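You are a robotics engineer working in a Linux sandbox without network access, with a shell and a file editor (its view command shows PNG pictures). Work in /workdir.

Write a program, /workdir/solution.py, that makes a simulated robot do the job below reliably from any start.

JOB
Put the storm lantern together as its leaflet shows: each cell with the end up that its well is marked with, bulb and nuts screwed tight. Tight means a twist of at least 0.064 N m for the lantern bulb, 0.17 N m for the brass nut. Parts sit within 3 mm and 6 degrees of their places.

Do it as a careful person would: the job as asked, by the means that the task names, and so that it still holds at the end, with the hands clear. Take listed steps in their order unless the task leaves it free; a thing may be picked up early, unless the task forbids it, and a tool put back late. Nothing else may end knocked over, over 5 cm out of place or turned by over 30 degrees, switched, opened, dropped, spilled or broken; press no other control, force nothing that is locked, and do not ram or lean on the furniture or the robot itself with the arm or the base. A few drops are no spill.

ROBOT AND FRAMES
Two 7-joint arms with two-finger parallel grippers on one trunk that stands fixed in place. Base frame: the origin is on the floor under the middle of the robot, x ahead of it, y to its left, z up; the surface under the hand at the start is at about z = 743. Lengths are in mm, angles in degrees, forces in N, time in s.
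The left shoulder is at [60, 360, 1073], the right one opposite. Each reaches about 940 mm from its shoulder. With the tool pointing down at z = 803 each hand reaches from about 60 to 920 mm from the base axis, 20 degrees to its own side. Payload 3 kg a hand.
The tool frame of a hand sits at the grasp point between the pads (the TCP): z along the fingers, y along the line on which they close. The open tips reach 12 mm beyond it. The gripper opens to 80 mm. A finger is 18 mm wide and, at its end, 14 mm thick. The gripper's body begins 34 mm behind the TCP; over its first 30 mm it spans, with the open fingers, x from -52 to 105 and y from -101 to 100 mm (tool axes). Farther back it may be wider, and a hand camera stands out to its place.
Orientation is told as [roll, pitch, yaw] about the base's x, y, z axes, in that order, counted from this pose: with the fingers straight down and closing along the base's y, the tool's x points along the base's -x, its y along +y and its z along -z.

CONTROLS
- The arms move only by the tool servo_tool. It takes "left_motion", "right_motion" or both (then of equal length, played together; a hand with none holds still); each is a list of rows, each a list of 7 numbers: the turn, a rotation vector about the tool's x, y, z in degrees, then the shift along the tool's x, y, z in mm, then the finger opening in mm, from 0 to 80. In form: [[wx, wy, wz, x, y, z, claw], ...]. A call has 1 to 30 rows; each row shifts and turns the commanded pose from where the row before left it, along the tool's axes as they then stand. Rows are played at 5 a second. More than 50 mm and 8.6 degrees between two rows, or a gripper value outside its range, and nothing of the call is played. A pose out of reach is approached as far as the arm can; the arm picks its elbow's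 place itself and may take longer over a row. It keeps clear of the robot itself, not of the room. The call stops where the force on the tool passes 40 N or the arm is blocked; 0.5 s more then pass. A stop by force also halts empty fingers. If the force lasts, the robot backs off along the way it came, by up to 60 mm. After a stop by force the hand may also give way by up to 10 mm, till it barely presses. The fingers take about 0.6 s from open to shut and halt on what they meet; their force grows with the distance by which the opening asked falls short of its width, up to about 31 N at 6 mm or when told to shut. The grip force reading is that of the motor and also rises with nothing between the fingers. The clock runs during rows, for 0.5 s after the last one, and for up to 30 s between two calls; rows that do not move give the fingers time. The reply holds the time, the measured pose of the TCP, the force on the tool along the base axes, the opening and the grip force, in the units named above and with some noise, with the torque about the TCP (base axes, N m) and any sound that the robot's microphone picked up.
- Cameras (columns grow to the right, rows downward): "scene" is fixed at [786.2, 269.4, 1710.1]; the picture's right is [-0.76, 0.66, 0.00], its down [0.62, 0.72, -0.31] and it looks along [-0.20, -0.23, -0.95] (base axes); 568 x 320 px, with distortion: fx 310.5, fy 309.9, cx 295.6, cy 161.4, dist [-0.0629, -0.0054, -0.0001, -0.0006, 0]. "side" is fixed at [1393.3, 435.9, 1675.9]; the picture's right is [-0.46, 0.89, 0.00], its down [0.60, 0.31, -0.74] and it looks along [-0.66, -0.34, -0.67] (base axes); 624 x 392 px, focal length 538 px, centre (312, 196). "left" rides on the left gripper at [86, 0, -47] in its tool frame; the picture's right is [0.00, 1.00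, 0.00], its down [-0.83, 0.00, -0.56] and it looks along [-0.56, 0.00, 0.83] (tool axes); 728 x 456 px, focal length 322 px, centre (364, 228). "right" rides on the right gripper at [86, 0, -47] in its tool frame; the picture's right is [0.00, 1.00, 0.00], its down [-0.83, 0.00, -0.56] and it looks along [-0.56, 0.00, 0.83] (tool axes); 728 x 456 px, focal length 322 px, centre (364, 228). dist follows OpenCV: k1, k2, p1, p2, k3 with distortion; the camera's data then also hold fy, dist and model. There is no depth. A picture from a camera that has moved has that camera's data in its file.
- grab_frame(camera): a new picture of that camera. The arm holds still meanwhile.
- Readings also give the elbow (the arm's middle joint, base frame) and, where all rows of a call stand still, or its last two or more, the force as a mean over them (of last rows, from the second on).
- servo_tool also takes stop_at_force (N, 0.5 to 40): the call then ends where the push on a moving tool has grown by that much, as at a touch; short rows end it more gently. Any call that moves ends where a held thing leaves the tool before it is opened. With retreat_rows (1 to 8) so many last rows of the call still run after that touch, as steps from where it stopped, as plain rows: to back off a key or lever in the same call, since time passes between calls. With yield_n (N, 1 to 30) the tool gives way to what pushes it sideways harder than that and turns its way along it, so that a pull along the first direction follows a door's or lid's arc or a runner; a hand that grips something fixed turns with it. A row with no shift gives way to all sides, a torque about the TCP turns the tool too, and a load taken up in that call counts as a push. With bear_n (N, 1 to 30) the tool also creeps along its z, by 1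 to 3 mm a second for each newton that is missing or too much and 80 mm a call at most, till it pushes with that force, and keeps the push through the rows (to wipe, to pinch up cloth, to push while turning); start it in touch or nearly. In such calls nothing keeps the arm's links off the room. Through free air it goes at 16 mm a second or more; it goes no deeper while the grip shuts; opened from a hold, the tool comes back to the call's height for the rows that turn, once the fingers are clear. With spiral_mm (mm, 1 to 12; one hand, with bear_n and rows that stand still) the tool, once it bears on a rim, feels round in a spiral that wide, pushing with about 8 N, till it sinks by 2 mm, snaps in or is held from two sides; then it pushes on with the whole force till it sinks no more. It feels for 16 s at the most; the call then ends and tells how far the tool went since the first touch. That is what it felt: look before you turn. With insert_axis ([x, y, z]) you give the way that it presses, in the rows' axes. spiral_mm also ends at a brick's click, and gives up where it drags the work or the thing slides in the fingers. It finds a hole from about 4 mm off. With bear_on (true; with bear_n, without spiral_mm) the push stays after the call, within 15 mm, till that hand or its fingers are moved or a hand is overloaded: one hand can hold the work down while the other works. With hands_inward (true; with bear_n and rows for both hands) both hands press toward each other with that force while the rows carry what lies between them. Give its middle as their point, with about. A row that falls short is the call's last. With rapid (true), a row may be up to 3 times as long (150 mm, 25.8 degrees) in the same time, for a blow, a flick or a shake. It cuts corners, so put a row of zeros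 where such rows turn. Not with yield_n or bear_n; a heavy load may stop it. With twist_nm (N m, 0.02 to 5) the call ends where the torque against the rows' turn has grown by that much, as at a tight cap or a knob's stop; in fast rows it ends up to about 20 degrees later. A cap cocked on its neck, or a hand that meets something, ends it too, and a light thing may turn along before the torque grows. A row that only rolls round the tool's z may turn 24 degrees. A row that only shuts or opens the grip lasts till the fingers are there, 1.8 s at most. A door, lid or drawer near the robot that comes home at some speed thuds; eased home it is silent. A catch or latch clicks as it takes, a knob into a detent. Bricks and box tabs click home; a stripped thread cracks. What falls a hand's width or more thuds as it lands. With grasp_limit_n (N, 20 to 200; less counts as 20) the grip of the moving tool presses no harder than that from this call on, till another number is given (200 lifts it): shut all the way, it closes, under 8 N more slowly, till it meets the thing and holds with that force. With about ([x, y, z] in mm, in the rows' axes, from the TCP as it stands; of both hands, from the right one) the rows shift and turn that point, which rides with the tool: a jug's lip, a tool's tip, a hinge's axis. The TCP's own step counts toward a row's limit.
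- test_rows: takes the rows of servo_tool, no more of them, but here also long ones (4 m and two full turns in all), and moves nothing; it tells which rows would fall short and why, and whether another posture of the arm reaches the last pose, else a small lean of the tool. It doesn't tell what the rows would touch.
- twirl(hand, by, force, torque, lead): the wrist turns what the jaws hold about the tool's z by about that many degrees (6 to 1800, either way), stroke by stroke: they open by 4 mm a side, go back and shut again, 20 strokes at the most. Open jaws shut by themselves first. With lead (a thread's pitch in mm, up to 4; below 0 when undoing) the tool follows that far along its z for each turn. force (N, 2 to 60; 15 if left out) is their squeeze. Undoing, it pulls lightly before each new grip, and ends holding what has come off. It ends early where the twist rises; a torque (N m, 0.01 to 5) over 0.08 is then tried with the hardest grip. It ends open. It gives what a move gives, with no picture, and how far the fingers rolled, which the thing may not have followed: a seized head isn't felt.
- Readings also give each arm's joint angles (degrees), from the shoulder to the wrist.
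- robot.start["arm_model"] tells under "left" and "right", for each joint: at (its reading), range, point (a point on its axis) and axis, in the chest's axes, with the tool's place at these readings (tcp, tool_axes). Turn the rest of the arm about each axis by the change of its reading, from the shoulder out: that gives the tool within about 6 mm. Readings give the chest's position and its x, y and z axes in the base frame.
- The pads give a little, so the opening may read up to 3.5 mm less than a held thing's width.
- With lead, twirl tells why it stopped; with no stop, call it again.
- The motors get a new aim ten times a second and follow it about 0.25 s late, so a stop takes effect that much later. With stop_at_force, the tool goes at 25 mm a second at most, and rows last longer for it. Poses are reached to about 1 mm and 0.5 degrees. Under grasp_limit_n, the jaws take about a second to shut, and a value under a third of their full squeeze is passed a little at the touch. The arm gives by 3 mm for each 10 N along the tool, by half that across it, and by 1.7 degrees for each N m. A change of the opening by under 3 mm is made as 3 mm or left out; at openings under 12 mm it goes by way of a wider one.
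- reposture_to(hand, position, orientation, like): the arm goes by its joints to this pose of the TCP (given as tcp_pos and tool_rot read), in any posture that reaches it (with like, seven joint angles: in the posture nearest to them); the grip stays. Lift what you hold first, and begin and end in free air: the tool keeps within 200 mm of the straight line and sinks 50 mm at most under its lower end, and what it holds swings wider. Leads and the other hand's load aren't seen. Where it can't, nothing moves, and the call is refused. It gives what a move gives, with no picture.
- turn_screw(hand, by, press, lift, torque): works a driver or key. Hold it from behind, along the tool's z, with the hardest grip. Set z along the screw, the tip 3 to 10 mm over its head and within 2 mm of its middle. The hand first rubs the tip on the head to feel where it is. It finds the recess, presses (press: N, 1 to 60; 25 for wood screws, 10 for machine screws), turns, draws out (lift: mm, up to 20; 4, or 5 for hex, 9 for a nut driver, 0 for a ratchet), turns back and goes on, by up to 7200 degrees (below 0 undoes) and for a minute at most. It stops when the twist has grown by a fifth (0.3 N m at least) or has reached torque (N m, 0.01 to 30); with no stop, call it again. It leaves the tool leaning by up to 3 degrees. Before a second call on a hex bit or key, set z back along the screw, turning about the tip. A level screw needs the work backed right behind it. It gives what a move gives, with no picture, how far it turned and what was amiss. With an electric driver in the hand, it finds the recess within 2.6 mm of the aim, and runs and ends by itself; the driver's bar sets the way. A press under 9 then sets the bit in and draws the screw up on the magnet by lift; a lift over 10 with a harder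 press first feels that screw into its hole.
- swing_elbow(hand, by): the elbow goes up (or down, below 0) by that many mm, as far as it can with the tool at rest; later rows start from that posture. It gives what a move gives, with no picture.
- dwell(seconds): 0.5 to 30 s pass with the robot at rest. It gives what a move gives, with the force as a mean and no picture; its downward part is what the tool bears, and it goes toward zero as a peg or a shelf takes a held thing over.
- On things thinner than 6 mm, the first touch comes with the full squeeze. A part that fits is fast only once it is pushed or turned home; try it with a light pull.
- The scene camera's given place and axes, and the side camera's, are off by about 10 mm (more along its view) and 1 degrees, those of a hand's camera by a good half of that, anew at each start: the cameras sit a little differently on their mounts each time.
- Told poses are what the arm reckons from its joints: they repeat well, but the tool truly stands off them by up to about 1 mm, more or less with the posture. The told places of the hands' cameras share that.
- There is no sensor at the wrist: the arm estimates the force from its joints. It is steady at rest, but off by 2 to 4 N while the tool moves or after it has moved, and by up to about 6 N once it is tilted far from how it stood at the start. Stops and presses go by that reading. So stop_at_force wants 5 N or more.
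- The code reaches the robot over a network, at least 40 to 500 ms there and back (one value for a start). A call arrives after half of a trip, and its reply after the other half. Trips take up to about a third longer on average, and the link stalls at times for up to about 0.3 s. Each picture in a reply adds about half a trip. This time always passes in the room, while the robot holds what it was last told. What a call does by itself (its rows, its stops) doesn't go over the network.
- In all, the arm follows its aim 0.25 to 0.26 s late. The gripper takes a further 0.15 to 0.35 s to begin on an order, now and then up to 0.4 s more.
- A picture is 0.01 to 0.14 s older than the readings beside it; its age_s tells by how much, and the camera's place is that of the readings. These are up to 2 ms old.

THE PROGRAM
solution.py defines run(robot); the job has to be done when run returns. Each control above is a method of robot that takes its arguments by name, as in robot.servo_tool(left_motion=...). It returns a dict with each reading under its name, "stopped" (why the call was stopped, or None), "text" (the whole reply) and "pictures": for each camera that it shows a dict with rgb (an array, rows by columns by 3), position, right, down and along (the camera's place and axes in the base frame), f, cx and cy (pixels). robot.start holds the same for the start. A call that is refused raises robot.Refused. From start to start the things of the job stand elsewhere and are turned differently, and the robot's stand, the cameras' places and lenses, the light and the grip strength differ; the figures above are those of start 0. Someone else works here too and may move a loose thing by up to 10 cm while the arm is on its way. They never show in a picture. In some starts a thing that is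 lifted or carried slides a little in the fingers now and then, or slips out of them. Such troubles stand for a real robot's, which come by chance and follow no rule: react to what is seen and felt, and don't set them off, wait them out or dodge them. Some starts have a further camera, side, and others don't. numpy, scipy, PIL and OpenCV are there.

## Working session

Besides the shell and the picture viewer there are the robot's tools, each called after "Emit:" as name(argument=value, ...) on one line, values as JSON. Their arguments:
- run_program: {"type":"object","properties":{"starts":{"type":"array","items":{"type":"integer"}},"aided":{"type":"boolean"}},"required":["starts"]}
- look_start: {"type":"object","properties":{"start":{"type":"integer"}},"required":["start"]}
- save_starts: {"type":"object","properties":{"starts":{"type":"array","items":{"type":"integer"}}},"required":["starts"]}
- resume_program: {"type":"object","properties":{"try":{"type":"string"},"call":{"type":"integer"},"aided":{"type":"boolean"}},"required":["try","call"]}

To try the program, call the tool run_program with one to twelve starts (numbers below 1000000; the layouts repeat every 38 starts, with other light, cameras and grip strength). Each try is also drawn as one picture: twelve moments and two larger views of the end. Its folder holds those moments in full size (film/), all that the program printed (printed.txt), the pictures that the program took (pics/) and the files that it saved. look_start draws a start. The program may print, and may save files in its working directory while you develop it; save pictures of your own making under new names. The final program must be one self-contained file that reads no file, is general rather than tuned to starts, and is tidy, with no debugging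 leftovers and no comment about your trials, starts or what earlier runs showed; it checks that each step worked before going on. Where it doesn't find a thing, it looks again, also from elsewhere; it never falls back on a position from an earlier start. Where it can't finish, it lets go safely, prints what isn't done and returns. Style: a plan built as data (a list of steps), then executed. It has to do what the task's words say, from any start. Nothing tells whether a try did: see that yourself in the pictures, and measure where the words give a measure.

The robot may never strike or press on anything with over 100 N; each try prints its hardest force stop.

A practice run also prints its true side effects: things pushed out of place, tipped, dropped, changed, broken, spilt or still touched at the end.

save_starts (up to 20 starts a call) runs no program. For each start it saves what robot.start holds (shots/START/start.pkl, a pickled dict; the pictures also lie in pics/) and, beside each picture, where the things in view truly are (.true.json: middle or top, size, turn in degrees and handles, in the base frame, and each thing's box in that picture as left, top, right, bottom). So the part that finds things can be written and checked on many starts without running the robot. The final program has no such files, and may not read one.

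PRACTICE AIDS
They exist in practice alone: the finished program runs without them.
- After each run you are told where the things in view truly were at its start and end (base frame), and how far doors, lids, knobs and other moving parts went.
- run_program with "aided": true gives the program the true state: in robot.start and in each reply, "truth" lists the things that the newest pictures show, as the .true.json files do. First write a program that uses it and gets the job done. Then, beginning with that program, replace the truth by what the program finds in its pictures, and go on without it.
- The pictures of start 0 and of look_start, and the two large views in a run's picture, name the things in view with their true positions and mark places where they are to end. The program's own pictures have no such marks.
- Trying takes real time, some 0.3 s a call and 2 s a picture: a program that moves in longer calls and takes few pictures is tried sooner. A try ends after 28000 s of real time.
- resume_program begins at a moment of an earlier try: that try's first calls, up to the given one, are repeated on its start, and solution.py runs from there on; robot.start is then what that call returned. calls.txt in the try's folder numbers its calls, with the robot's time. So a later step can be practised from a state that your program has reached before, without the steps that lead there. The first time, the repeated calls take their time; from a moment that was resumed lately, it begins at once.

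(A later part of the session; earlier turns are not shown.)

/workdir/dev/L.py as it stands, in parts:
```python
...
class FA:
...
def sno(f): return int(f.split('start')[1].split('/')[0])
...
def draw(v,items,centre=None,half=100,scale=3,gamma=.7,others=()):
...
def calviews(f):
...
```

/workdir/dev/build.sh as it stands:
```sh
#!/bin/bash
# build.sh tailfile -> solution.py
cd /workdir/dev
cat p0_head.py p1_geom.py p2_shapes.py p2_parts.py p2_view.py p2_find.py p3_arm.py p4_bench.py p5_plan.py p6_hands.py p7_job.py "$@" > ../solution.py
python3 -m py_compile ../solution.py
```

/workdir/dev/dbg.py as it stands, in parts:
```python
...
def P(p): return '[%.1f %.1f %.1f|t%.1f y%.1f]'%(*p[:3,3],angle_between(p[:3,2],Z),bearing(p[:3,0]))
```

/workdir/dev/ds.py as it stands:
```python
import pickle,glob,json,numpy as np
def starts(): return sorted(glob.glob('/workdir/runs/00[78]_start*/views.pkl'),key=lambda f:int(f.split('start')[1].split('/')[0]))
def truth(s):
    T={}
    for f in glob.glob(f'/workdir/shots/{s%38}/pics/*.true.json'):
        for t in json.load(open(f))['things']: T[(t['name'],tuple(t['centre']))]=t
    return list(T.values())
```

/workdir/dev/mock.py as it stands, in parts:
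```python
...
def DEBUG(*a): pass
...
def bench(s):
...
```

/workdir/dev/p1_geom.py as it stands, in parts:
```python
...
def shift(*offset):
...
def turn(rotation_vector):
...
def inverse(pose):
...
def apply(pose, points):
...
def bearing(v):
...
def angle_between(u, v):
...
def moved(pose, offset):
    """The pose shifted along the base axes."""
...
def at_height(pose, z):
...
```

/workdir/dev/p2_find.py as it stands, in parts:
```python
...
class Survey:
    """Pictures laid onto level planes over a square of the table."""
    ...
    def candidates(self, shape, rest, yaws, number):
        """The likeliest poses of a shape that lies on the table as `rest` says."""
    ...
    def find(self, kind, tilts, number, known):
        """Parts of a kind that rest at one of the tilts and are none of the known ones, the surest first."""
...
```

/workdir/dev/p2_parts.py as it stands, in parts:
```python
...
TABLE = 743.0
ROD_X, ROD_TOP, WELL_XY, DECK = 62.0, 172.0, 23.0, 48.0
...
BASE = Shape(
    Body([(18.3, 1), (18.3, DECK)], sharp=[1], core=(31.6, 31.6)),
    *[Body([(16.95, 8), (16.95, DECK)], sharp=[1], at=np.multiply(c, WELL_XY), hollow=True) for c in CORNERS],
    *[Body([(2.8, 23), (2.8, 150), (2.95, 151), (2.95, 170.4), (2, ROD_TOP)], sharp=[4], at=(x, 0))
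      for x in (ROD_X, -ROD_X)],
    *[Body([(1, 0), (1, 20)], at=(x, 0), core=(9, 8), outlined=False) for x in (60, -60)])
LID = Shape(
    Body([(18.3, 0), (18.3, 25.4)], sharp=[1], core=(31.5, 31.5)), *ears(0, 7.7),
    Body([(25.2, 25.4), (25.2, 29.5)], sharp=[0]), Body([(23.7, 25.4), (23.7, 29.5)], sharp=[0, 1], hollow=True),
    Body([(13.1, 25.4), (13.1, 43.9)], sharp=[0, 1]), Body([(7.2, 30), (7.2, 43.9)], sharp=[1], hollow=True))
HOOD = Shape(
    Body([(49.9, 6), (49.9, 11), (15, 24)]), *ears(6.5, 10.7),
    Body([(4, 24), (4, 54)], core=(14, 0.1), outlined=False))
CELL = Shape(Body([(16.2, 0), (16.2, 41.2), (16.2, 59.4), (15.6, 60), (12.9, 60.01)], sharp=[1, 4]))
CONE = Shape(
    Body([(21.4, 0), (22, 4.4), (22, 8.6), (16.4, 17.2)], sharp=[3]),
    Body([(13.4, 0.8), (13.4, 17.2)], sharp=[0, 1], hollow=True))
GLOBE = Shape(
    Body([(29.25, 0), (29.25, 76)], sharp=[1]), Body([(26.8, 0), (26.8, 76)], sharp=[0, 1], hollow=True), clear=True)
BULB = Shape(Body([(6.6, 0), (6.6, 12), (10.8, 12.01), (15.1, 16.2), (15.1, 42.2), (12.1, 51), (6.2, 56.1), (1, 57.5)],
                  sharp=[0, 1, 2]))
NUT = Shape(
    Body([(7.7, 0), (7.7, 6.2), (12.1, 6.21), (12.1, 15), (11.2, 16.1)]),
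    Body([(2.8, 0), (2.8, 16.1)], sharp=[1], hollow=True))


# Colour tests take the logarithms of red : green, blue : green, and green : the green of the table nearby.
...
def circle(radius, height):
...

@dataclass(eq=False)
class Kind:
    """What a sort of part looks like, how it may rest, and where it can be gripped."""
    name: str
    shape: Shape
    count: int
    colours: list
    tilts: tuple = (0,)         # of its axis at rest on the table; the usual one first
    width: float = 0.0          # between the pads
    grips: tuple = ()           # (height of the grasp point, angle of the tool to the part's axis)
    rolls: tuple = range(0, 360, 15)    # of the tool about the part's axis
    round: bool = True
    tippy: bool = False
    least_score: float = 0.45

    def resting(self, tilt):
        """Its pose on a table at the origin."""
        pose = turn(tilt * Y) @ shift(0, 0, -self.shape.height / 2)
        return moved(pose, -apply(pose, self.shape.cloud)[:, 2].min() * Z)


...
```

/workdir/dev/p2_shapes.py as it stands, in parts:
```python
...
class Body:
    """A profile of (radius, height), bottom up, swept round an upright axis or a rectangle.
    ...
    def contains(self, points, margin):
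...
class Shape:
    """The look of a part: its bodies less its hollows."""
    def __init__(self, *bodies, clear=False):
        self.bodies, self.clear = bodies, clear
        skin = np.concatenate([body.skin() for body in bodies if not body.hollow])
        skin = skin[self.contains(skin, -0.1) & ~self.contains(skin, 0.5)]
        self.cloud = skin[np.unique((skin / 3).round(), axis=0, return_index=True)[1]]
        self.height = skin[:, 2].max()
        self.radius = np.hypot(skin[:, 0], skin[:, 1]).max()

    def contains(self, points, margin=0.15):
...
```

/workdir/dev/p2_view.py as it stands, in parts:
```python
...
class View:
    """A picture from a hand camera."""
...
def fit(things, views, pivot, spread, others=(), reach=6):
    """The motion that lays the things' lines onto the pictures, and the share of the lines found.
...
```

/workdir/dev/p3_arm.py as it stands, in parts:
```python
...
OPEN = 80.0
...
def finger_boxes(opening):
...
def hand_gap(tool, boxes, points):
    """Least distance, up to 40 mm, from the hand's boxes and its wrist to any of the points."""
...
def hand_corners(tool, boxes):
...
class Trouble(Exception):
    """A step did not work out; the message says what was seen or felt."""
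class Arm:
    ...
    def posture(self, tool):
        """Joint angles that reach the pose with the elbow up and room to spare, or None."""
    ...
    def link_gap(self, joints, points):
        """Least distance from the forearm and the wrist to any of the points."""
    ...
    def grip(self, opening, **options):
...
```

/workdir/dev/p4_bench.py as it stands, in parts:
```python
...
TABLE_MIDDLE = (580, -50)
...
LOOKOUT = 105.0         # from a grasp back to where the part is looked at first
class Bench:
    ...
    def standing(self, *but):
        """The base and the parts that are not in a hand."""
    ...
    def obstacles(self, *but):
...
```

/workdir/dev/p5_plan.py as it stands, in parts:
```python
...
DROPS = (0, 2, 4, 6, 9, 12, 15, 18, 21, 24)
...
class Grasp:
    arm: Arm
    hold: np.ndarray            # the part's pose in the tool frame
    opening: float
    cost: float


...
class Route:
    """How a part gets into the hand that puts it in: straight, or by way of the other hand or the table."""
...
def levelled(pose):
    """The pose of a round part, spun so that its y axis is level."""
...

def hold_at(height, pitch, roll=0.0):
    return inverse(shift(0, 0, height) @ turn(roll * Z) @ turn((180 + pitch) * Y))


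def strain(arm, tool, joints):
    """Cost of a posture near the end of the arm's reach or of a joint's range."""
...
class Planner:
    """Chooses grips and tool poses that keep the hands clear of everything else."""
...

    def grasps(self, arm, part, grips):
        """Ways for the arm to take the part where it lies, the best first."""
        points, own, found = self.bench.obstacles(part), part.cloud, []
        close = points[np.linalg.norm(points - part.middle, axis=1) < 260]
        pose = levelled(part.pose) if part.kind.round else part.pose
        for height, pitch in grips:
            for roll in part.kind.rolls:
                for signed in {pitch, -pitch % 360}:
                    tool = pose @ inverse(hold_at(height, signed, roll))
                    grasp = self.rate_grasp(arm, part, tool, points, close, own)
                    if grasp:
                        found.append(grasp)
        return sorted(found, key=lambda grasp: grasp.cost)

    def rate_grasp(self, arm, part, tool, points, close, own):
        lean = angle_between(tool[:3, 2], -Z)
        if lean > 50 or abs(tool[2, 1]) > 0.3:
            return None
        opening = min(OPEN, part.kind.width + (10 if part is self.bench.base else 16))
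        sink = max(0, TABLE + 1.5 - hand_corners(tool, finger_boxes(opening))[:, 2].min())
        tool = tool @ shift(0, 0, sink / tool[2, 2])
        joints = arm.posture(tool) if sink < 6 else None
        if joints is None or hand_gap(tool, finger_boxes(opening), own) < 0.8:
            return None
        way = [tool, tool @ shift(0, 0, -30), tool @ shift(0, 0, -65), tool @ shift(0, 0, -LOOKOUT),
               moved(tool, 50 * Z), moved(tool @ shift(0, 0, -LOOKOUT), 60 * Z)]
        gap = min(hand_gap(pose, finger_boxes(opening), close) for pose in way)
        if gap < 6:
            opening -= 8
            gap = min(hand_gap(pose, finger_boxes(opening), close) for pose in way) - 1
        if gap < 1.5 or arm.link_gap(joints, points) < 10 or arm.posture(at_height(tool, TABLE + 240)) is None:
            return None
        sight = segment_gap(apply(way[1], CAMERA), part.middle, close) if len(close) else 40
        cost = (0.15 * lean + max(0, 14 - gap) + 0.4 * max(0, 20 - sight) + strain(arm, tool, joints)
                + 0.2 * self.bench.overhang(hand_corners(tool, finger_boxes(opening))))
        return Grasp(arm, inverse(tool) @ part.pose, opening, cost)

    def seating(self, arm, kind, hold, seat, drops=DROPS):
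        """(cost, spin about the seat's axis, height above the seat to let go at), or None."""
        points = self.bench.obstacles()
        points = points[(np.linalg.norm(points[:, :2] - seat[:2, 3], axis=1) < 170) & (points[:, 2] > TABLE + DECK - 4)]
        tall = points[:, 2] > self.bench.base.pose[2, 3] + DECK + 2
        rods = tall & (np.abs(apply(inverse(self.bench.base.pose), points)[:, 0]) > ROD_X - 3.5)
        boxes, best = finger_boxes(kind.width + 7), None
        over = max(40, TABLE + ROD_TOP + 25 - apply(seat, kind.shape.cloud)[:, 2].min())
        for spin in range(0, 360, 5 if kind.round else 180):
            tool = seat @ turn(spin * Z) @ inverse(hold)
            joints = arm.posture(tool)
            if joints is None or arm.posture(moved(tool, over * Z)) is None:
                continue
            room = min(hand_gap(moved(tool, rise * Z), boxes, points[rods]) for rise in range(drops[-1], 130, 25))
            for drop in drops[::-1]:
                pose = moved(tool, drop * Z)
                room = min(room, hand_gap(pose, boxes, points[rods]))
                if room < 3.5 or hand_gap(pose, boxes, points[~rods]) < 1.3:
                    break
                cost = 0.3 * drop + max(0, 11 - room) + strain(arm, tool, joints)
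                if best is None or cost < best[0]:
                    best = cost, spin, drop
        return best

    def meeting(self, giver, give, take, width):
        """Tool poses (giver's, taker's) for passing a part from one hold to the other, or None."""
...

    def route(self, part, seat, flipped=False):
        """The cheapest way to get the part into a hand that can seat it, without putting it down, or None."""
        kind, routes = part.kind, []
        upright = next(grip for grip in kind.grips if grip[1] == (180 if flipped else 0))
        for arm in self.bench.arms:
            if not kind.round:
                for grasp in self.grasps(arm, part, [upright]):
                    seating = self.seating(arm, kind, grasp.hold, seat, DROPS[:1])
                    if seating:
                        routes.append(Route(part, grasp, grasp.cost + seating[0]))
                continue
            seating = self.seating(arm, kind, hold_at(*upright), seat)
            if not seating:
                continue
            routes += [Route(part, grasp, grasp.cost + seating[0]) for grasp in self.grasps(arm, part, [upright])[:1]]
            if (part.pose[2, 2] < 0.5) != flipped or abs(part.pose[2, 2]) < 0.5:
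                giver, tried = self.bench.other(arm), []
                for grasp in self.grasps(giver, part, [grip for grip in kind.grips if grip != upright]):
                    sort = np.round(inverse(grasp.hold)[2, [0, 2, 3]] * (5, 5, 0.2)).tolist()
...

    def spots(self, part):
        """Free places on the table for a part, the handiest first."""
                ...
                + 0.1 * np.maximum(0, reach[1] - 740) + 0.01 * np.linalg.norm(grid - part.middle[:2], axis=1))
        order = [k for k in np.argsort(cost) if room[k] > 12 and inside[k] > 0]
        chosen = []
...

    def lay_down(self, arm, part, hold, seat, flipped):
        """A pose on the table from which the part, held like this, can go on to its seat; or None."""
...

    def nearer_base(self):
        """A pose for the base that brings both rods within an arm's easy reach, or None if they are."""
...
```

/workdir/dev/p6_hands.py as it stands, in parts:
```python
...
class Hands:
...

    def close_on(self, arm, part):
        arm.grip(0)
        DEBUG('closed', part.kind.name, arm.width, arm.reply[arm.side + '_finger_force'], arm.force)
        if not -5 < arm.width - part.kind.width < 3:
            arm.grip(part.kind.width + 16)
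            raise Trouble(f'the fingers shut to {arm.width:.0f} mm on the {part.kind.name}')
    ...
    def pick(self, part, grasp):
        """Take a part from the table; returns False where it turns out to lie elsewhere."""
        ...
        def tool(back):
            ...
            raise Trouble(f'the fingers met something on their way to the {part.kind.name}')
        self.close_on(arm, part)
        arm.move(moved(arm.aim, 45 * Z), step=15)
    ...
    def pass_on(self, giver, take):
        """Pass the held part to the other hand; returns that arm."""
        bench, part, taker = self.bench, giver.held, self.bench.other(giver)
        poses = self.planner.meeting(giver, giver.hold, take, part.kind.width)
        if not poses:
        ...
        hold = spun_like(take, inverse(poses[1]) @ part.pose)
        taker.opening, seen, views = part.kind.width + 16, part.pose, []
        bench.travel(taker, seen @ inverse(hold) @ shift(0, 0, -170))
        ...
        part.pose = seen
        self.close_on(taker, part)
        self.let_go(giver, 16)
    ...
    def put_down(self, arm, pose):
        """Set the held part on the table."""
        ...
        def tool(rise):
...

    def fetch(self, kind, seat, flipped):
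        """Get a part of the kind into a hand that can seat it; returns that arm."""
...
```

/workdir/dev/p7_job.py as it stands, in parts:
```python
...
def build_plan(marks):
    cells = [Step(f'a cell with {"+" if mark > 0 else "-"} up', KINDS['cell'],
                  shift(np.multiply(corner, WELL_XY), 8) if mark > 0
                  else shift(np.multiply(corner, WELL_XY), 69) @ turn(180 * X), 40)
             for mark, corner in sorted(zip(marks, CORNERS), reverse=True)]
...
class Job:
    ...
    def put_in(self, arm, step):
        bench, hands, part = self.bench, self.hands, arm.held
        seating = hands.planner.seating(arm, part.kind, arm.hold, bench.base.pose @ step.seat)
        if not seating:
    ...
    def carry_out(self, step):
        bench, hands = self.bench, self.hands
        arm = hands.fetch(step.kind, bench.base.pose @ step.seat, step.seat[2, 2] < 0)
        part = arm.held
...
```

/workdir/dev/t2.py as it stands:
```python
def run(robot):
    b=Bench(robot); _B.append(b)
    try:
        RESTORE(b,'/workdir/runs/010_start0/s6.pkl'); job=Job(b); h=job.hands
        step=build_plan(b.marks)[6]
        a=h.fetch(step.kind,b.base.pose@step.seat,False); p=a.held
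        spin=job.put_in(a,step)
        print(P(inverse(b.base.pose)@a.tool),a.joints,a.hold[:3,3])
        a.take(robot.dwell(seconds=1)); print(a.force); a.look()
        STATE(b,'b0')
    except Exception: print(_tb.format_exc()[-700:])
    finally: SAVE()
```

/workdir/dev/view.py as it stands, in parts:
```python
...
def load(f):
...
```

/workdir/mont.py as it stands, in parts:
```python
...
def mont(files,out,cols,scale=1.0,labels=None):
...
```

View /tmp/a.png

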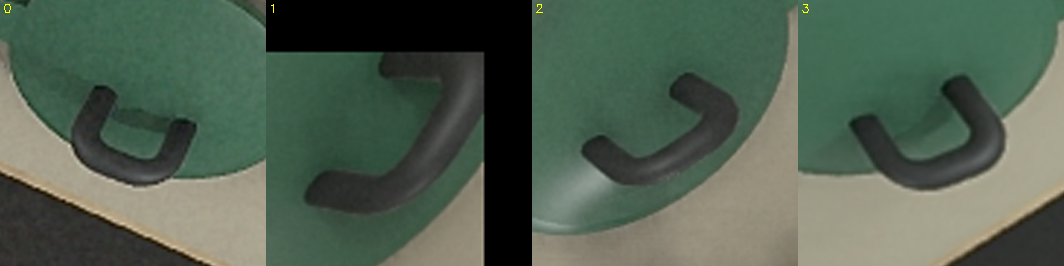

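```bash
cd /workdir/dev; python3 - <<'E'
s=open('p2_shapes.py').read()
s=s.replace("""        skin = skin[self.contains(skin, -0.1) & ~self.contains(skin, 0.5)]
""","""        skin = skin[~self.contains(skin, 0.5)]
        for body in bodies:
            skin = skin[~body.contains(skin + 0.1 * Z * (skin[:, 2:] < 1) - 0.1 * Z, 0.05)] if body.hollow else skin
""")
s=s.replace("""        for body in bodies:
            skin = skin[~body.contains(skin + 0.1 * Z * (skin[:, 2:] < 1) - 0.1 * Z, 0.05)] if body.hollow else skin
""","""        for body in bodies:
            skin = skin[~body.contains(skin, -0.1)] if body.hollow else skin
""")
open('p2_shapes.py','w').write(s)
s=open('p2_parts.py').read()
a=s.index("@dataclass(eq=False)\nclass Kind"); b=s.index("@dataclass(eq=False)\nclass Part")
s=s[:a]+'''def hold_at(height, pitch, roll=0.0, twist=0.0):
    """A part's pose in the tool frame: gripped at a height on its axis, the tool pitched away from that axis."""
    return inverse(shift(0, 0, height) @ turn(roll * Z) @ turn((180 + pitch) * Y) @ turn(twist * Z))


def holds(width, *grips, rolls=range(0, 360, 15), twist=0):
    """(hold, width between the pads) for each (height, pitch) and each roll about the part's axis."""
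    return [(hold_at(height, signed, roll, twist), width)
            for height, pitch in grips for roll in rolls for signed in sorted({pitch, -pitch % 360})]


@dataclass(eq=False)
class Kind:
    """What a sort of part looks like, how it may rest, and where it can be gripped."""
    name: str
    shape: Shape
    count: int
    colours: list
    holds: list
    tilts: tuple = (0,)         # of its axis at rest on the table; the usual one first
    round: bool = True
    tippy: bool = False
    least_score: float = 0.45

    def resting(self, tilt):
        """Its pose on a table at the origin."""
        pose = turn(tilt * Y) @ shift(0, 0, -self.shape.height / 2)
        return moved(pose, -apply(pose, self.shape.cloud)[:, 2].min() * Z)


KINDS = {kind.name: kind for kind in (
    Kind('base', BASE, 1, [(green, circle(46, DECK + 0.1))],
         holds(36, (DECK - 2, 0), rolls=(45, 135, 225, 315)), round=False),
    Kind('battery lid', LID, 1, [(green, circle(40, 25.5)), (white, circle(10, 44))],
         holds(26.2, (43.3, 0), (45, 15), (46, 30), (46, 42), rolls=range(0, 360, 5)), round=False),
    Kind('hood', HOOD, 1, [(green, circle(40, 15))],
         holds(8, (48, 0), (48, 15), (48, 30), (48, 42), rolls=(0, 180))
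         + holds(36, (42, 15), (42, 30), (42, 42), rolls=(90, 270)), round=False),
    Kind('globe', GLOBE, 1, [],
         holds(58.5, (68, 0), (66, 15), (64, 30), (62, 42), (20, 90), (8, 180)), tilts=(0, 90), least_score=0.3),
    Kind('cell', CELL, 4, [(yellow, circle(14.5, 60.1)), (yellow, circle(16.3, 45)), (navy, circle(16.3, 22))],
         holds(32.4, (55, 0), (52, 15), (50, 30), (49, 42), (44, 90), (16, 90), (5, 180))
         + holds(61, (30.5, 90), twist=90), tilts=(0, 90, 180), tippy=True),
    Kind('bulb', BULB, 1, [(white, circle(15.2, 35)), (white, circle(12.3, 51))],
         holds(30.2, (47, 0), (21, 90), (21, 105), (21, 120), (21, 75))
         + holds(57.5, (28.7, 90), twist=90) + holds(57.5, (28.7, 90), twist=-90), tilts=(90,), tippy=True),
    Kind('reflector cone', CONE, 1, [(shade, circle(7, 1)), (plain, circle(19.5, 13))],
         holds(44, (13.5, 0), (15, 15), (16, 30), (16, 42), (3, 180)), tilts=(0, 180), least_score=0.35),
    Kind('brass nut', NUT, 2, [(yellow, circle(7.5, 16.2)), (yellow, circle(12.2, 11))],
         holds(24.2, (18, 0), (16, 15), (16, 30), (16, 42), (11, 90), (4, 180)), tilts=(0, 40, 75, 180), tippy=True))}


'''+s[b:]
open('p2_parts.py','w').write(s)

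s=open('p5_plan.py').read()
s=s.replace('''def hold_at(height, pitch, roll=0.0):
    return inverse(shift(0, 0, height) @ turn(roll * Z) @ turn((180 + pitch) * Y))


''','')
s=s.replace("""    opening: float
    cost: float
""","""    width: float
    opening: float
    cost: float
""")
a=s.index("    def grasps("); b=s.index("        sink = max(0")
s=s[:a]+'''    def grasps(self, arm, part, options):
        """Which of the (hold, width) options the arm can take the part with where it lies, the best first."""
        points, own = self.bench.obstacles(part), part.cloud
        close = points[np.linalg.norm(points - part.middle, axis=1) < 260]
        pose = levelled(part.pose) if part.kind.round else part.pose
        found = [self.rate_grasp(arm, part, pose @ inverse(hold), width, points, close, own) for hold, width in options]
        return sorted(filter(None, found), key=lambda grasp: grasp.cost)

    def rate_grasp(self, arm, part, tool, width, points, close, own):
        lean = angle_between(tool[:3, 2], -Z)
        if lean > 50 or abs(tool[2, 1]) > 0.3:
            return None
        opening = min(OPEN, width + 16)
'''+s[b:]
s=s.replace("return Grasp(arm, inverse(tool) @ part.pose, opening, cost)","return Grasp(arm, inverse(tool) @ part.pose, width, opening, cost)")
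s=s.replace("def seating(self, arm, kind, hold, seat, drops=DROPS):","def seating(self, arm, kind, hold, width, seat, drops=DROPS):").replace("finger_boxes(kind.width + 7), None","finger_boxes(width + 7), None")
a=s.index("    def route("); b=s.index("    def spots(")
s=s[:a]+'''    def route(self, part, seat):
        """The cheapest way to get the part into a hand that can seat it, without putting it down, or None."""
        kind, routes = part.kind, []
        straight = [(hold, width) for hold, width in kind.holds if hold[2, 2] * seat[2, 2] < -0.99]
        final, width = straight[0]
        for arm in self.bench.arms:
            if not kind.round:
                for grasp in self.grasps(arm, part, straight):
                    seating = self.seating(arm, kind, grasp.hold, width, seat, DROPS[:1])
                    routes += [Route(part, grasp, grasp.cost + seating[0])] if seating else []
                continue
            seating = self.seating(arm, kind, final, width, seat)
            if not seating:
                continue
            routes += [Route(part, grasp, grasp.cost + seating[0]) for grasp in self.grasps(arm, part, straight)[:1]]
            if part.pose[2, 2] * seat[2, 2] < 0.5:
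                giver, tried = self.bench.other(arm), []
                for grasp in self.grasps(giver, part, [option for option in kind.holds if option[1] == width]):
                    sort = np.round(inverse(grasp.hold)[2, [0, 2, 3]] * (5, 5, 0.2)).tolist()
                    if sort not in tried:
                        tried.append(sort)
                        if self.meeting(giver, grasp.hold, final, width):
                            routes.append(Route(part, grasp, grasp.cost + seating[0] + 15, take=final))
                            break
        return min(routes, key=lambda route: route.cost, default=None)

'''+s[b:]
a=s.index("    def lay_down("); b=s.index("    def nearer_base(")
s=s[:a]+'''    def lay_down(self, arm, part, hold, width, wanted):
        """A pose on the table for the part, held like this, at which `wanted()` comes true; or None."""
        was, points = part.pose, self.bench.obstacles(part)
        try:
            for spot in self.spots(part):
                options = []
                for tilt in part.kind.tilts:
                    for yaw in range(0, 360, 30):
                        part.pose = shift(spot, TABLE) @ turn(yaw * Z) @ part.kind.resting(tilt)
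                        if tilt % 180:
                            part.pose = part.pose @ turn(-bearing(hold[2, :2]) * Z)
                        grasp = self.rate_grasp(arm, part, part.pose @ inverse(hold), width, points, points, part.cloud)
                        options += [(grasp.cost, part.pose)] if grasp else []
                    if options:
                        break
                for _, part.pose in sorted(options, key=lambda option: option[0])[:4]:
                    if wanted():
                        return part.pose
        finally:
            part.pose = was
        return None

    def shifting(self, part, wanted):
        """A route that lays the part elsewhere on the table, so that `wanted()` comes true; or None."""
        grasps = [grasp for arm in self.bench.arms for grasp in self.grasps(arm, part, part.kind.holds)[:2]]
        for grasp in sorted(grasps, key=lambda grasp: grasp.cost):
            lay = self.lay_down(grasp.arm, part, grasp.hold, grasp.width, wanted)
            if lay is not None:
                return Route(part, grasp, grasp.cost, lay=lay)
        return None

    def next_route(self, parts, seat):
        """How to go on with getting one of the parts to the seat: straight, by the table, or by making room."""
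        routes = list(filter(None, (self.route(part, seat) for part in parts)))
        routes = routes or list(filter(None, (self.shifting(part, lambda: self.route(part, seat)) for part in parts)))
        if routes:
            return min(routes, key=lambda route: route.cost)
        pairs = [(np.linalg.norm(part.middle - other.middle), part, other)
                 for part in parts for other in self.bench.standing(*parts) if not other.placed]
        for _, part, other in sorted(pairs, key=lambda pair: pair[0])[:3]:
            route = self.shifting(other, lambda: any(self.grasps(arm, part, part.kind.holds) for arm in self.bench.arms))
            if route:
                return route
        return None

'''+s[b:]
open('p5_plan.py','w').write(s)

s=open('p6_hands.py').read()
s=s.replace("def close_on(self, arm, part):","def close_on(self, arm, part, width):").replace("arm.width - part.kind.width < 3","arm.width - width < 3").replace("arm.grip(part.kind.width + 16)","arm.grip(width + 16)")
s=s.replace("self.close_on(arm, part)","self.close_on(arm, part, grasp.width)").replace("self.close_on(taker, part)","self.close_on(taker, part, giver.width)")
s=s.replace("take, part.kind.width)","take, giver.width)").replace("part.kind.width + 16, part.pose","giver.width + 16, part.pose")
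a=s.index("    def fetch(")
s=s[:a]+'''    def fetch(self, kind, seat):
        """Get a part of the kind into a hand that can seat it; returns that arm."""
        for _ in range(7):
            loose = [part for part in self.bench.parts if part.kind is kind and not part.placed]
            route = self.planner.next_route(loose, self.bench.base.pose @ seat)
            if not route:
                break
            arm = route.grasp.arm
            DEBUG('route', route.part.kind.name, arm.side, P(route.part.pose), route.cost, route.grasp.width, route.take is not None, route.lay is not None)
            if self.pick(route.part, route.grasp):
                if route.lay is None:
                    return arm if route.take is None else self.pass_on(arm, route.take)
                self.put_down(arm, route.lay)
        raise Trouble(f'no hand can bring the {kind.name} to its place')
'''
open('p6_hands.py','w').write(s)
s=open('p7_job.py').read()
s=s.replace("part.kind, arm.hold, bench","part.kind, arm.hold, arm.width, bench").replace("hands.fetch(step.kind, bench.base.pose @ step.seat, step.seat[2, 2] < 0)","hands.fetch(step.kind, step.seat)")
s=s.replace("WELL_XY), 8)","WELL_XY), 6.5)").replace("WELL_XY), 69) @ turn(180 * X), 40)","WELL_XY), 67.5) @ turn(180 * X), 41.5)")
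open('p7_job.py','w').write(s)
E
cat > /tmp/t8.py <<'E'
exec(open('/workdir/dev/mock.py').read())
for _f in ('p6_hands','p7_job'): exec(compile(open(f'/workdir/dev/{_f}.py').read(),_f,'exec'),globals())
for s in map(int,sys.argv[1:]):
    b=bench(s); pl=Planner(b); t=time.time(); o=[]
    nb=pl.nearer_base()
    if nb is not None:
        g=[g.cost for a in b.arms for g in pl.grasps(a,b.base,b.base.kind.holds)]; o.append('base %s %s'%((nb-b.base.pose)[:2,3],np.round(g))); b.base.pose=nb
    for st in build_plan([1,-1,1,-1]):
        seat=b.base.pose@st.seat; n=st.kind.name; ps=[p for p in b.parts if p.kind.name==n and not p.placed]
        for k in range(4):
            r=pl.next_route(ps,seat)
            if not r or r.lay is None: break
            o.append('via %s %s w%.0f c%.0f'%(r.part.kind.name,r.grasp.arm.side[0],r.grasp.width,r.cost)); r.part.pose=r.lay
        if r and r.lay is None:
            p=r.part
            if r.cost>(36 if r.take is not None else 21): o.append('%s %s c%.0f'%(n.split()[-1],r.grasp.arm.side[0],r.cost))
        else: p=ps[0]; o.append(n.split()[-1]+' NONE')
        p.pose=seat; p.placed=True
    print(s,'%.0fs'%(time.time()-t),' | '.join(o),flush=True)
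E
export OMP_NUM_THREADS=1 OPENBLAS_NUM_THREADS=1; (python3 /tmp/t8.py 2 10 11 13 14 > /tmp/o1 2>&1 &  python3 /tmp/t8.py 24 28 29 9 34 > /tmp/o2 2>&1; wait); cat /tmp/o1 /tmp/o2
```

```text
2 21s via bulb l w58 c2
10 29s via globe l w58 c2 | via bulb l w58 c8
11 22s via cell r w32 c9 | via bulb l w58 c6
13 21s via bulb l w58 c2
14 19s via bulb r w58 c4
24 23s via bulb l w58 c5
28 21s via bulb l w58 c8
29 87s cell NONE
9 49s via bulb r w30 c11 | via bulb l w30 c3 | via bulb l w30 c3 | via bulb l w30 c3 | lid NONE | via hood r w36 c6 | via brass nut r w24 c21 | nut NONE
34 17s base [-41.35 -15.05] [ 6.  6. 10.] | via battery lid l w26 c8 | via bulb r w58 c5 | nut NONE
```

```bash
cd /workdir/dev; cat > /tmp/t11.py <<'E'
exec(open('/workdir/dev/mock.py').read())
def P(p): return '[%.1f %.1f %.1f|t%.1f y%.1f]'%(*p[:3,3],angle_between(p[:3,2],Z),bearing(p[:3,0]))
b=bench(9); pl=Planner(b)
for p in b.parts:
    if p.kind.name=='cell': p.pose=b.base.pose@shift(23,23,6); p.placed=True
p=[p for p in b.parts if 'lid' in p.kind.name][0]; seat=b.base.pose@shift(0,0,48)
print(P(p.pose),P(b.base.pose),pl.spots(p))
for a in b.arms:
    print(a.side,[(round(g.cost),np.round(g.hold[2,2],2)) for g in pl.grasps(a,p,p.kind.holds)[:4]])
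    print([(r,pl.seating(a,p.kind,hold_at(43.3,0,r),26,seat,(0,))) for r in range(0,180,10) if pl.seating(a,p.kind,hold_at(43.3,0,r),26,seat,(0,))])
for s in (9,34):
  b=bench(s); pl=Planner(b)
  nb=pl.nearer_base()
  if nb is not None: b.base.pose=nb
  for p in b.parts:
    if p.kind.name!='brass nut': p.pose=b.base.pose@shift(0,0,6); p.placed=True
  for p in b.parts:
    if p.kind.name=='brass nut':
        print(P(p.pose),[[(round(g.cost),np.round(g.hold[2,2],2)) for g in pl.grasps(a,p,p.kind.holds)[:3]] for a in b.arms])
  for x in (62,-62): print([pl.seating(a,p.kind,hold_at(18,0),24,b.base.pose@shift(x,0,168)) for a in b.arms])
b=bench(29); pl=Planner(b); print(P(b.base.pose))
for p in b.parts:
    if p.kind.name=='cell': print(P(p.pose),[[(round(g.cost),np.round(g.hold[2,2],2)) for g in pl.grasps(a,p,p.kind.holds)[:2]] for a in b.arms])
E
python3 /tmp/t11.py; python3 /tmp/t9.py 29 5 32
```

```text
[841.0 43.0 743.0|t0.0 y-90.0] [742.0 -219.0 743.0|t0.0 y0.0] [array([740,  70]), array([800,  50])]
left [(7, np.float64(-0.87)), (7, np.float64(-0.87)), (7, np.float64(-0.87)), (7, np.float64(-0.87))]
[]
right [(11, np.float64(-0.74)), (11, np.float64(-0.74)), (11, np.float64(-0.74)), (11, np.float64(-0.74))]
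[(20, (np.float64(8.580811502828233), 0, 0)), (30, (np.float64(2.788720136550099), 0, 0)), (40, (np.float64(2.788720136550099), 0, 0)), (50, (np.float64(2.874662695355342), 0, 0)), (130, (np.float64(2.788720136550099), 0, 0)), (140, (np.float64(2.788720136550099), 0, 0)), (150, (np.float64(2.788720136550099), 0, 0)), (160, (np.float64(8.171639573249998), 180, 0))]
[633.0 -242.0 743.0|t0.0 y166.0] [[(18, np.float64(-0.87)), (21, np.float64(-0.97)), (21, np.float64(-0.87))], [(13, np.float64(-0.97)), (15, np.float64(-0.97)), (16, np.float64(-0.87))]]
[879.0 -193.0 743.0|t0.0 y111.0] [[], []]
[None, (np.float64(3.62817438961661), 0, 0)]
[None, (np.float64(2.5559938967063283), 0, 0)]
[625.0 -373.0 743.0|t0.0 y-160.0] [[], [(5, np.float64(-0.97)), (6, np.float64(-0.97)), (6, np.float64(-0.97))]]
[913.0 -213.0 743.0|t0.0 y118.0] [[], []]
[None, (np.float64(6.696416653755582), 0, 0)]
[None, (np.float64(2.7308572737203414), 0, 0)]
[488.0 -169.0 743.0|t0.0 y56.0]
[805.0 57.0 743.0|t0.0 y-75.0] [[(6, np.float64(-0.97)), (6, np.float64(-0.97))], [(8, np.float64(-0.87)), (13, np.float64(-0.87))]]
[405.0 85.0 743.0|t0.0 y95.0] [[(3, np.float64(-1.0)), (3, np.float64(-1.0))], [(2, np.float64(-1.0)), (2, np.float64(-1.0))]]
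[882.0 -22.0 743.0|t0.0 y-170.0] [[], []]
[730.0 56.0 743.0|t0.0 y-154.0] [[(3, np.float64(-1.0)), (3, np.float64(-1.0))], [(5, np.float64(-0.97)), (5, np.float64(-0.97))]]
```

```bash
cd /workdir/dev; cat > /tmp/t11.py <<'E'
exec(open('/workdir/dev/mock.py').read())
import collections
def why(b,arm,part,tool,width):
    points=b.obstacles(part); own=part.cloud
    lean = angle_between(tool[:3, 2], -Z)
    if lean > 50 or abs(tool[2, 1]) > 0.3: return None
    opening = min(OPEN, width + 16)
    sink = max(0, TABLE + 1.5 - hand_corners(tool, finger_boxes(opening))[:, 2].min())
    if sink>=6: return 'sink'
    tool = tool @ shift(0, 0, sink / tool[2, 2])
    if np.linalg.norm(tool[:3, 3] - 207 * tool[:3, 2] - arm.shoulder) > 805: return 'far'
    joints = arm.posture(tool)
    if joints is None: return 'ik%.0f'%lean
    if hand_gap(tool, finger_boxes(opening), own) < 0.8: return 'own'
    way = [tool, tool @ shift(0, 0, -30), tool @ shift(0, 0, -65), tool @ shift(0, 0, -LOOKOUT), moved(tool, 50 * Z), moved(tool @ shift(0, 0, -LOOKOUT), 60 * Z)]
    g=[hand_gap(pose, finger_boxes(opening-8), points) for pose in way]
    if min(g)<2.5: return 'gap%d'%np.argmax(np.array(g)<2.5)
    if arm.link_gap(joints, points) < 10: return 'link'
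    if arm.posture(at_height(tool, TABLE + 240)) is None: return 'high'
    return 'ok'
for s,n,xy in ((9,'brass nut',(879,-193)),(34,'brass nut',(913,-213)),(29,'cell',(882,-22))):
    b=bench(s); pl=Planner(b)
    nb=pl.nearer_base()
    if nb is not None: b.base.pose=nb
    p=min(b.parts,key=lambda p:np.linalg.norm(p.pose[:2,3]-xy))
    if n!='cell':
      for q in b.parts:
        if q is not p: q.pose=b.base.pose@shift(0,0,6); q.placed=True
    for a in b.arms: print(s,a.side,collections.Counter(why(b,a,p,p.pose@inverse(h),w) for h,w in p.kind.holds))
print(a.limits)
E
python3 /tmp/t11.py
```

```text
9 left Counter({'far': 144, None: 72, 'sink': 24})
9 right Counter({'far': 107, None: 72, 'gap0': 31, 'sink': 24, 'ik15': 3, 'ik42': 2, 'ik30': 1})
34 left Counter({'far': 144, None: 72, 'sink': 24})
34 right Counter({'far': 125, None: 72, 'sink': 24, 'gap0': 12, 'ik30': 5, 'ik42': 2})
29 left Counter({None: 168, 'far': 160, 'ik42': 8})
29 right Counter({None: 168, 'far': 148, 'ik30': 8, 'link': 5, 'ik42': 5, 'gap0': 2})
[[-164.  164.]
 [ -99.   99.]
 [-164.  164.]
 [   6.  174.]
 [-164.  164.]
 [ -33.  179.]
 [-209.  119.]]
```

View /tmp/a.png

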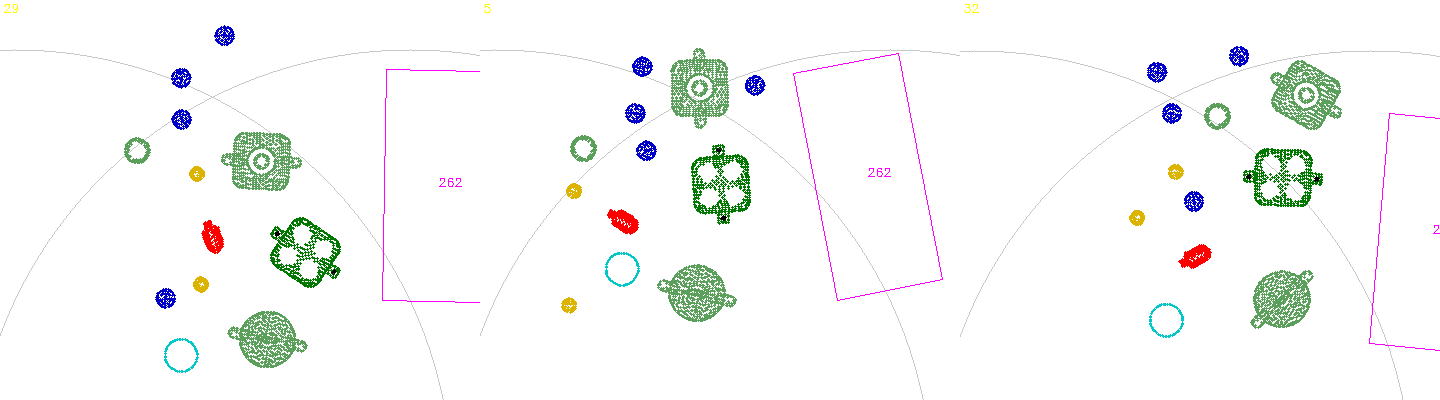

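```bash
cd /workdir/dev; cat >> L.py <<'E'
def runviews(r):
    arms={s:FA(s) for s in ('left','right')}; out=[]
    for d in pickle.load(open(f'/workdir/runs/{r}/views.pkl','rb')):
        a=FA(d['side']); a.mount_error=d['mount']; a.tool=d['tool']; a.width=d['width']; a.hold=d['held'] and d['held'][1]
        d['pic']['rgb']=cv2.imdecode(d['jpg'],1)
        v=View(a,d['pic']); v.tag=d.get('tag'); v.raw=d['pic']['rgb']; v.d=d; v.n=len(out); out.append(v)
    return out
def P(p): return '[%.1f %.1f %.1f|t%.1f y%.1f]'%(*p[:3,3],angle_between(p[:3,2],Z),bearing(p[:3,0]))
E
cat > /tmp/t10.py <<'E'
exec(open('/workdir/dev/L.py').read())
V=runviews('011_start0')[:3]+runviews('012_start0')[:3]
best=[]
for R,r,h in [(R,r,h) for R in (11,12,13,14) for r in (7,8) for h in (12,15,18,21)]:
    S=Shape(Body([(R,0),(R,h)],sharp=[1]),Body([(r,2),(r,h)],sharp=[1],hollow=True))
    po=Survey(V[:1]+V[3:4],(380,105),30).candidates(S,np.eye(4),[0],1)[0]
    m,sc=fit([(S,po)],V,po,(.1,.1,0,4,4,.3),reach=8); best.append((sc,R,r,h,S,m@po))
best.sort(key=lambda x:-x[0]); [print(b[:4],P(b[5])) for b in best[:5]]
mont([draw(v,[best[0][4:]],half=45,scale=3) for v in V],'/tmp/a.png',6)
E
python3 /tmp/t10.py
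```

```text
(0.6717124576124872, 12, 7, 15) [365.2 104.9 743.9|t0.0 y-0.0]
(0.6468668676979816, 12, 8, 15) [365.3 105.0 743.9|t0.0 y0.0]
(0.6341851419243946, 12, 7, 18) [365.2 104.9 741.3|t0.1 y0.0]
(0.6067695932845523, 12, 8, 18) [365.2 104.9 741.5|t0.1 y0.0]
(0.504422096390919, 12, 7, 12) [365.3 105.2 746.1|t0.0 y0.0]
```

View /tmp/a.png

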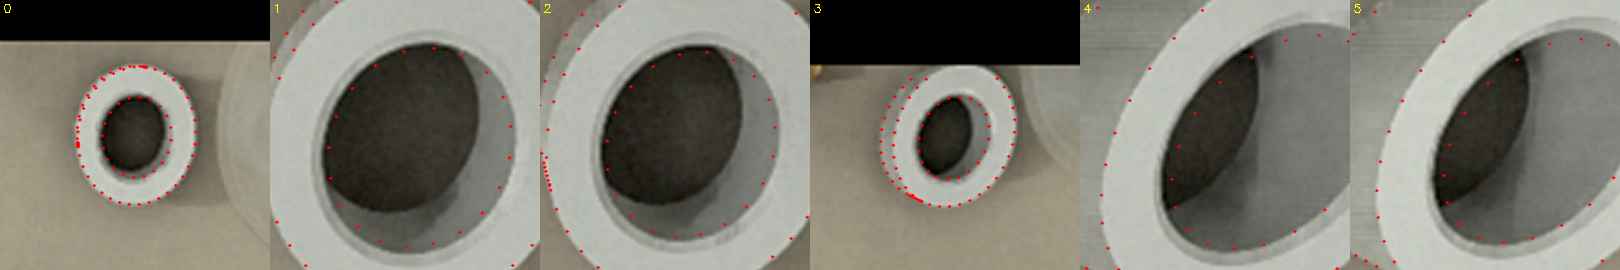

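```bash
cd /workdir/dev; python3 - <<'E'
s=open('p2_parts.py').read()
s=s.replace("""    Body([(2.8, 0), (2.8, 16.1)], sharp=[1], hollow=True))
""","""    Body([(2.8, 0), (2.8, 16.1)], sharp=[1], hollow=True))
STAND = Shape(Body([(12, 0), (12, 16)], sharp=[1]), Body([(7.5, 0), (7.5, 16)], sharp=[1], hollow=True))
""")
s=s.replace("""tilts=(0, 40, 75, 180), tippy=True))}""","""tilts=(0, 40, 75, 180), tippy=True),
    Kind('bulb stand', STAND, 1, [(white, circle(9.8, 16.1)), (shade, circle(3, 8))], holds=[]))}""")
s=s.replace("(50, 30), (49, 42), (44, 90)","(50, 30), (49, 42), (47, 55), (44, 90)")
open('p2_parts.py','w').write(s)
s=open('p5_plan.py').read()
s=s.replace("lean > 50 or","lean > 57 or")
s=s.replace("room[k] > 12 and inside[k] > 0]","room[k] > 12 and inside[k] > max(-30, 15 - radius)]")
s=s.replace("""        pairs = [(np""","""        def within_grasp(part):
            return any(self.grasps(arm, part, part.kind.holds) for arm in self.bench.arms)
        pairs = [(np""").replace("for part in parts for other in self.bench.standing(*parts) if not other.placed]","for part in parts if not within_grasp(part) for other in self.bench.standing(*parts) if not other.placed]")
s=s.replace("lambda: any(self.grasps(arm, part, part.kind.holds) for arm in self.bench.arms))\n            if route","lambda: within_grasp(part))\n            if route")
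s=s.replace("        def within_grasp","\n        def within_grasp")
open('p5_plan.py','w').write(s)
E
cat > /tmp/t5.py <<'E'
exec(open('/workdir/dev/mock.py').read())
for f in starts():
    s=sno(f); arms,V=calviews(f); b=bench(s)
    sv=Survey(V,TABLE_MIDDLE,440); k=KINDS['bulb stand']; k.least_score=0.2
    F=sv.find(k,(0,),3,b.standing())
    print(s,[(P(p.pose),round(p.score,2)) for p in F], 'hull %.0f'%(b.border[:,:2]@F[0].pose[:2,3]+b.border[:,2]).max())
E
export OMP_NUM_THREADS=1 OPENBLAS_NUM_THREADS=1; (python3 /tmp/t5.py > /tmp/o1 2>&1 &  python3 /tmp/t8.py 29 9 34 > /tmp/o2 2>&1; wait); cat /tmp/o1 /tmp/o2
```

```text
0 [('[364.9 104.9 742.2|t0.0 y0.0]', 0.88), ('[630.1 103.0 743.0|t0.0 y0.0]', 0.42), ('[878.5 73.7 743.7|t0.0 y-0.0]', 0.39)] hull -56
1 [('[364.9 104.3 742.9|t0.0 y0.0]', 0.9), ('[869.1 70.0 742.9|t0.0 y-0.0]', 0.51), ('[478.7 30.3 743.3|t0.0 y-0.0]', 0.46)] hull -35
2 [('[364.8 154.7 742.9|t0.0 y0.0]', 0.86), ('[870.8 116.7 743.0|t0.0 y0.0]', 0.57), ('[868.1 171.5 743.2|t0.0 y-0.0]', 0.46)] hull 1
4 [('[465.2 105.2 742.8|t0.0 y0.0]', 0.9), ('[696.1 162.0 743.0|t0.0 y-0.0]', 0.53), ('[579.5 337.1 743.2|t0.0 y-0.0]', 0.48)] hull -74
5 [('[415.0 155.1 742.5|t0.0 y0.0]', 0.79), ('[594.3 334.5 743.0|t0.0 y0.0]', 0.45), ('[396.3 371.8 742.9|t0.0 y-0.0]', 0.43)] hull -40
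7 [('[414.6 153.6 742.4|t0.0 y-0.0]', 0.85), ('[921.2 119.0 742.7|t0.0 y0.0]', 0.37), ('[396.4 368.2 743.0|t0.0 y0.0]', 0.36)] hull -47
9 [('[644.7 -334.3 742.2|t0.0 y0.0]', 0.81), ('[695.7 -72.3 744.3|t0.0 y-0.0]', 0.42), ('[683.7 351.7 742.9|t0.0 y0.0]', 0.41)] hull 15
12 [('[365.0 105.0 743.0|t0.0 y0.0]', 0.95), ('[953.1 -18.3 742.7|t0.0 y-0.0]', 0.43), ('[578.1 342.6 743.0|t0.0 y0.0]', 0.37)] hull 31
16 [('[415.2 155.3 742.6|t0.0 y0.0]', 0.77), ('[593.6 362.7 743.0|t0.0 y-0.0]', 0.4), ('[567.0 344.6 743.0|t0.0 y0.0]', 0.38)] hull -11
23 [('[464.8 154.8 741.3|t0.0 y0.0]', 0.88), ('[945.4 153.3 743.7|t0.0 y-0.0]', 0.56), ('[407.7 370.4 743.0|t0.0 y0.0]', 0.51)] hull -26
25 [('[415.1 54.9 741.9|t0.0 y0.0]', 0.84), ('[397.0 339.6 743.0|t0.0 y0.0]', 0.43), ('[713.4 -11.2 743.1|t0.0 y0.0]', 0.41)] hull -27
27 [('[364.0 154.5 742.5|t0.0 y-0.0]', 0.89), ('[312.9 61.1 742.7|t0.0 y0.0]', 0.51), ('[870.4 173.9 743.1|t0.0 y0.0]', 0.44)] hull -79
31 [('[413.5 105.2 743.4|t0.0 y-0.0]', 0.83), ('[392.4 355.9 743.0|t0.0 y0.0]', 0.47), ('[913.6 71.2 743.8|t0.0 y-0.0]', 0.4)] hull 4
34 [('[644.4 -335.4 743.4|t0.0 y0.0]', 0.8), ('[684.3 358.4 742.9|t0.0 y0.0]', 0.48), ('[589.3 -215.4 741.9|t0.0 y0.0]', 0.47)] hull -41
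29 115s cell NONE
9 28s via battery lid l w26 c7 | via bulb r w30 c11 | via hood r w36 c6 | via brass nut r w24 c21 | nut NONE
34 18s base [-41.35 -15.05] [ 6.  6. 10.] | via battery lid l w26 c8 | via bulb r w58 c5 | nut NONE
```

```bash
cd /workdir/dev; sed -i 's/h.fetch(step.kind,b.base.pose@step.seat,False)/h.fetch(step.kind,step.seat)/' t2.py; ./build.sh dbg.py t2.py
```

```text
(no output)
```

Emit:
resume_program(try="010_start0", call=255)

```text
start 0: the program ran to its end; ended at 486 s after 38 calls; force stops 0; side effects: ln bulb is still touched; picture: runs/013_start0/film.png
truly, at the start (base frame, mm): lantern base middle [562.0, -34.0, 829.0], turned -73.0 degrees; lantern cell middle [792.0, 155.0, 774.0], turned 101.0 degrees; lantern cell middle [731.0, 157.0, 774.0], turned 51.0 degrees; lantern cell middle [765.0, 93.0, 774.0], turned -156.0 degrees; lantern cell middle [745.0, -35.0, 774.0], turned 150.0 degrees; battery lid middle [733.0, -149.0, 765.0], turned -17.0 degrees; reflector cone middle [631.0, 104.0, 751.0], turned -74.0 degrees; lantern globe middle [339.0, 145.0, 781.0], turned 129.0 degrees; lantern hood middle [355.0, -87.0, 770.0], turned 63.0 degrees; lantern bulb middle [442.0, 67.0, 758.0], turned 10.0 degrees; brass nut middle [423.0, 129.0, 751.0], turned 75.0 degrees; brass nut middle [352.0, 65.0, 751.0], turned -94.0 degrees; storm lantern leaflet middle [525.0, -369.0, 873.0], turned 170.0 degrees; spinner crank middle [700.0, -564.0, 1028.0], turned to 0.0 degrees (shut 0.0, open 360.0)
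truly, at the end (base frame, mm): lantern base middle [562.0, -33.0, 829.0], turned -73.0 degrees; battery lid middle [563.0, -33.0, 813.0], turned 107.0 degrees; reflector cone middle [562.0, -33.0, 825.0], turned 68.0 degrees; lantern globe middle [339.0, 145.0, 781.0], turned 129.0 degrees; lantern hood middle [355.0, -87.0, 770.0], turned 63.0 degrees; lantern bulb middle [563.0, -33.0, 858.0], turned -128.0 degrees; brass nut middle [423.0, 129.0, 751.0], turned 75.0 degrees; brass nut middle [352.0, 65.0, 751.0], turned -94.0 degrees; storm lantern leaflet middle [525.0, -369.0, 873.0], turned 170.0 degrees; largest tier middle [915.0, -123.0, 756.0], turned 180.0 degrees; large tier middle [907.0, 97.0, 756.0], turned 180.0 degrees; small tier middle [981.0, -7.0, 756.0], turned 180.0 degrees
truly, parts that move: spinner crank turns from 0 (shut) to 360 (open) degrees: 0 at the start, 0 to 0 on the way, 0 at the end
421 #0 route bulb left [415.5 62.4 758.1|t90.2 y-125.5] 25.23 30.2 True False
430 #1 pick look bulb [415.6 62.5 758.3|t90.1 y-98.8] 0.81
434 #2 pick look bulb [415.6 62.3 758.5|t90.5 y-149.5] 0.78
438 #2 closed bulb 29.2 30.9 [2.2 0.3 2.3]
440 #3 regard bulb [ 1.19 -0.15 -0.75] [ 0.01 -0.33  0.01] 0.59
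448 #4 regard bulb [ 0.1  -0.06 -0.04] [-0.   -0.26 -0.08] 0.66
455 #5 pass [-0.01  0.    1.  ] [ 0.94 -1.66 -0.43] 0.8
457 #6 pass [-0.01  0.    1.  ] [-0.44 -0.46 -0.03] 0.77
461 #6 closed bulb 28.9 31.2 [0.  0.6 4.2]
464 #7 regard bulb [-0.47  0.05  0.21] [-0.01  1.25  0.01] 0.85
475 #8 regard bulb [-0.25 -0.14  0.01] [0.05 0.37 0.  ] 0.78
475 #8 lantern [-0.36  0.09  0.07] [-0.01 -0.16  0.23] 0.67
477 #9 regard bulb [-0.15  0.08  0.1 ] [-0.    0.37 -0.01] 0.84
477 #9 lantern [-0.    0.12  0.09] [ 0.02 -0.02 -0.01] 0.65
480 #9 entry 305 0 [562.9 -34.1 837.9|t0.2 y52.1] [-0.2  0.7  1.2]
482 #9 in None [ 0.33 -0.48 88.62] [-0.5  1.9  5.1]
484 #9 home stopped in row 5 (right hand): the force on the tool changed by as much as was asked; the commanded pose now lies on the row's line, as far along as the tool got [ 0.23 -0.54 88.62] [1.  0.8 1. ]
[0.1 -0.0 135.8|t178.1 y125.6] [100.   72.6 -81.9 111.8  78.   75.7 -61.8] [ 1.0471049  -0.22079411 47.15130864]
[0.6 0.3 1.1]
485 #10 STATE b0
```

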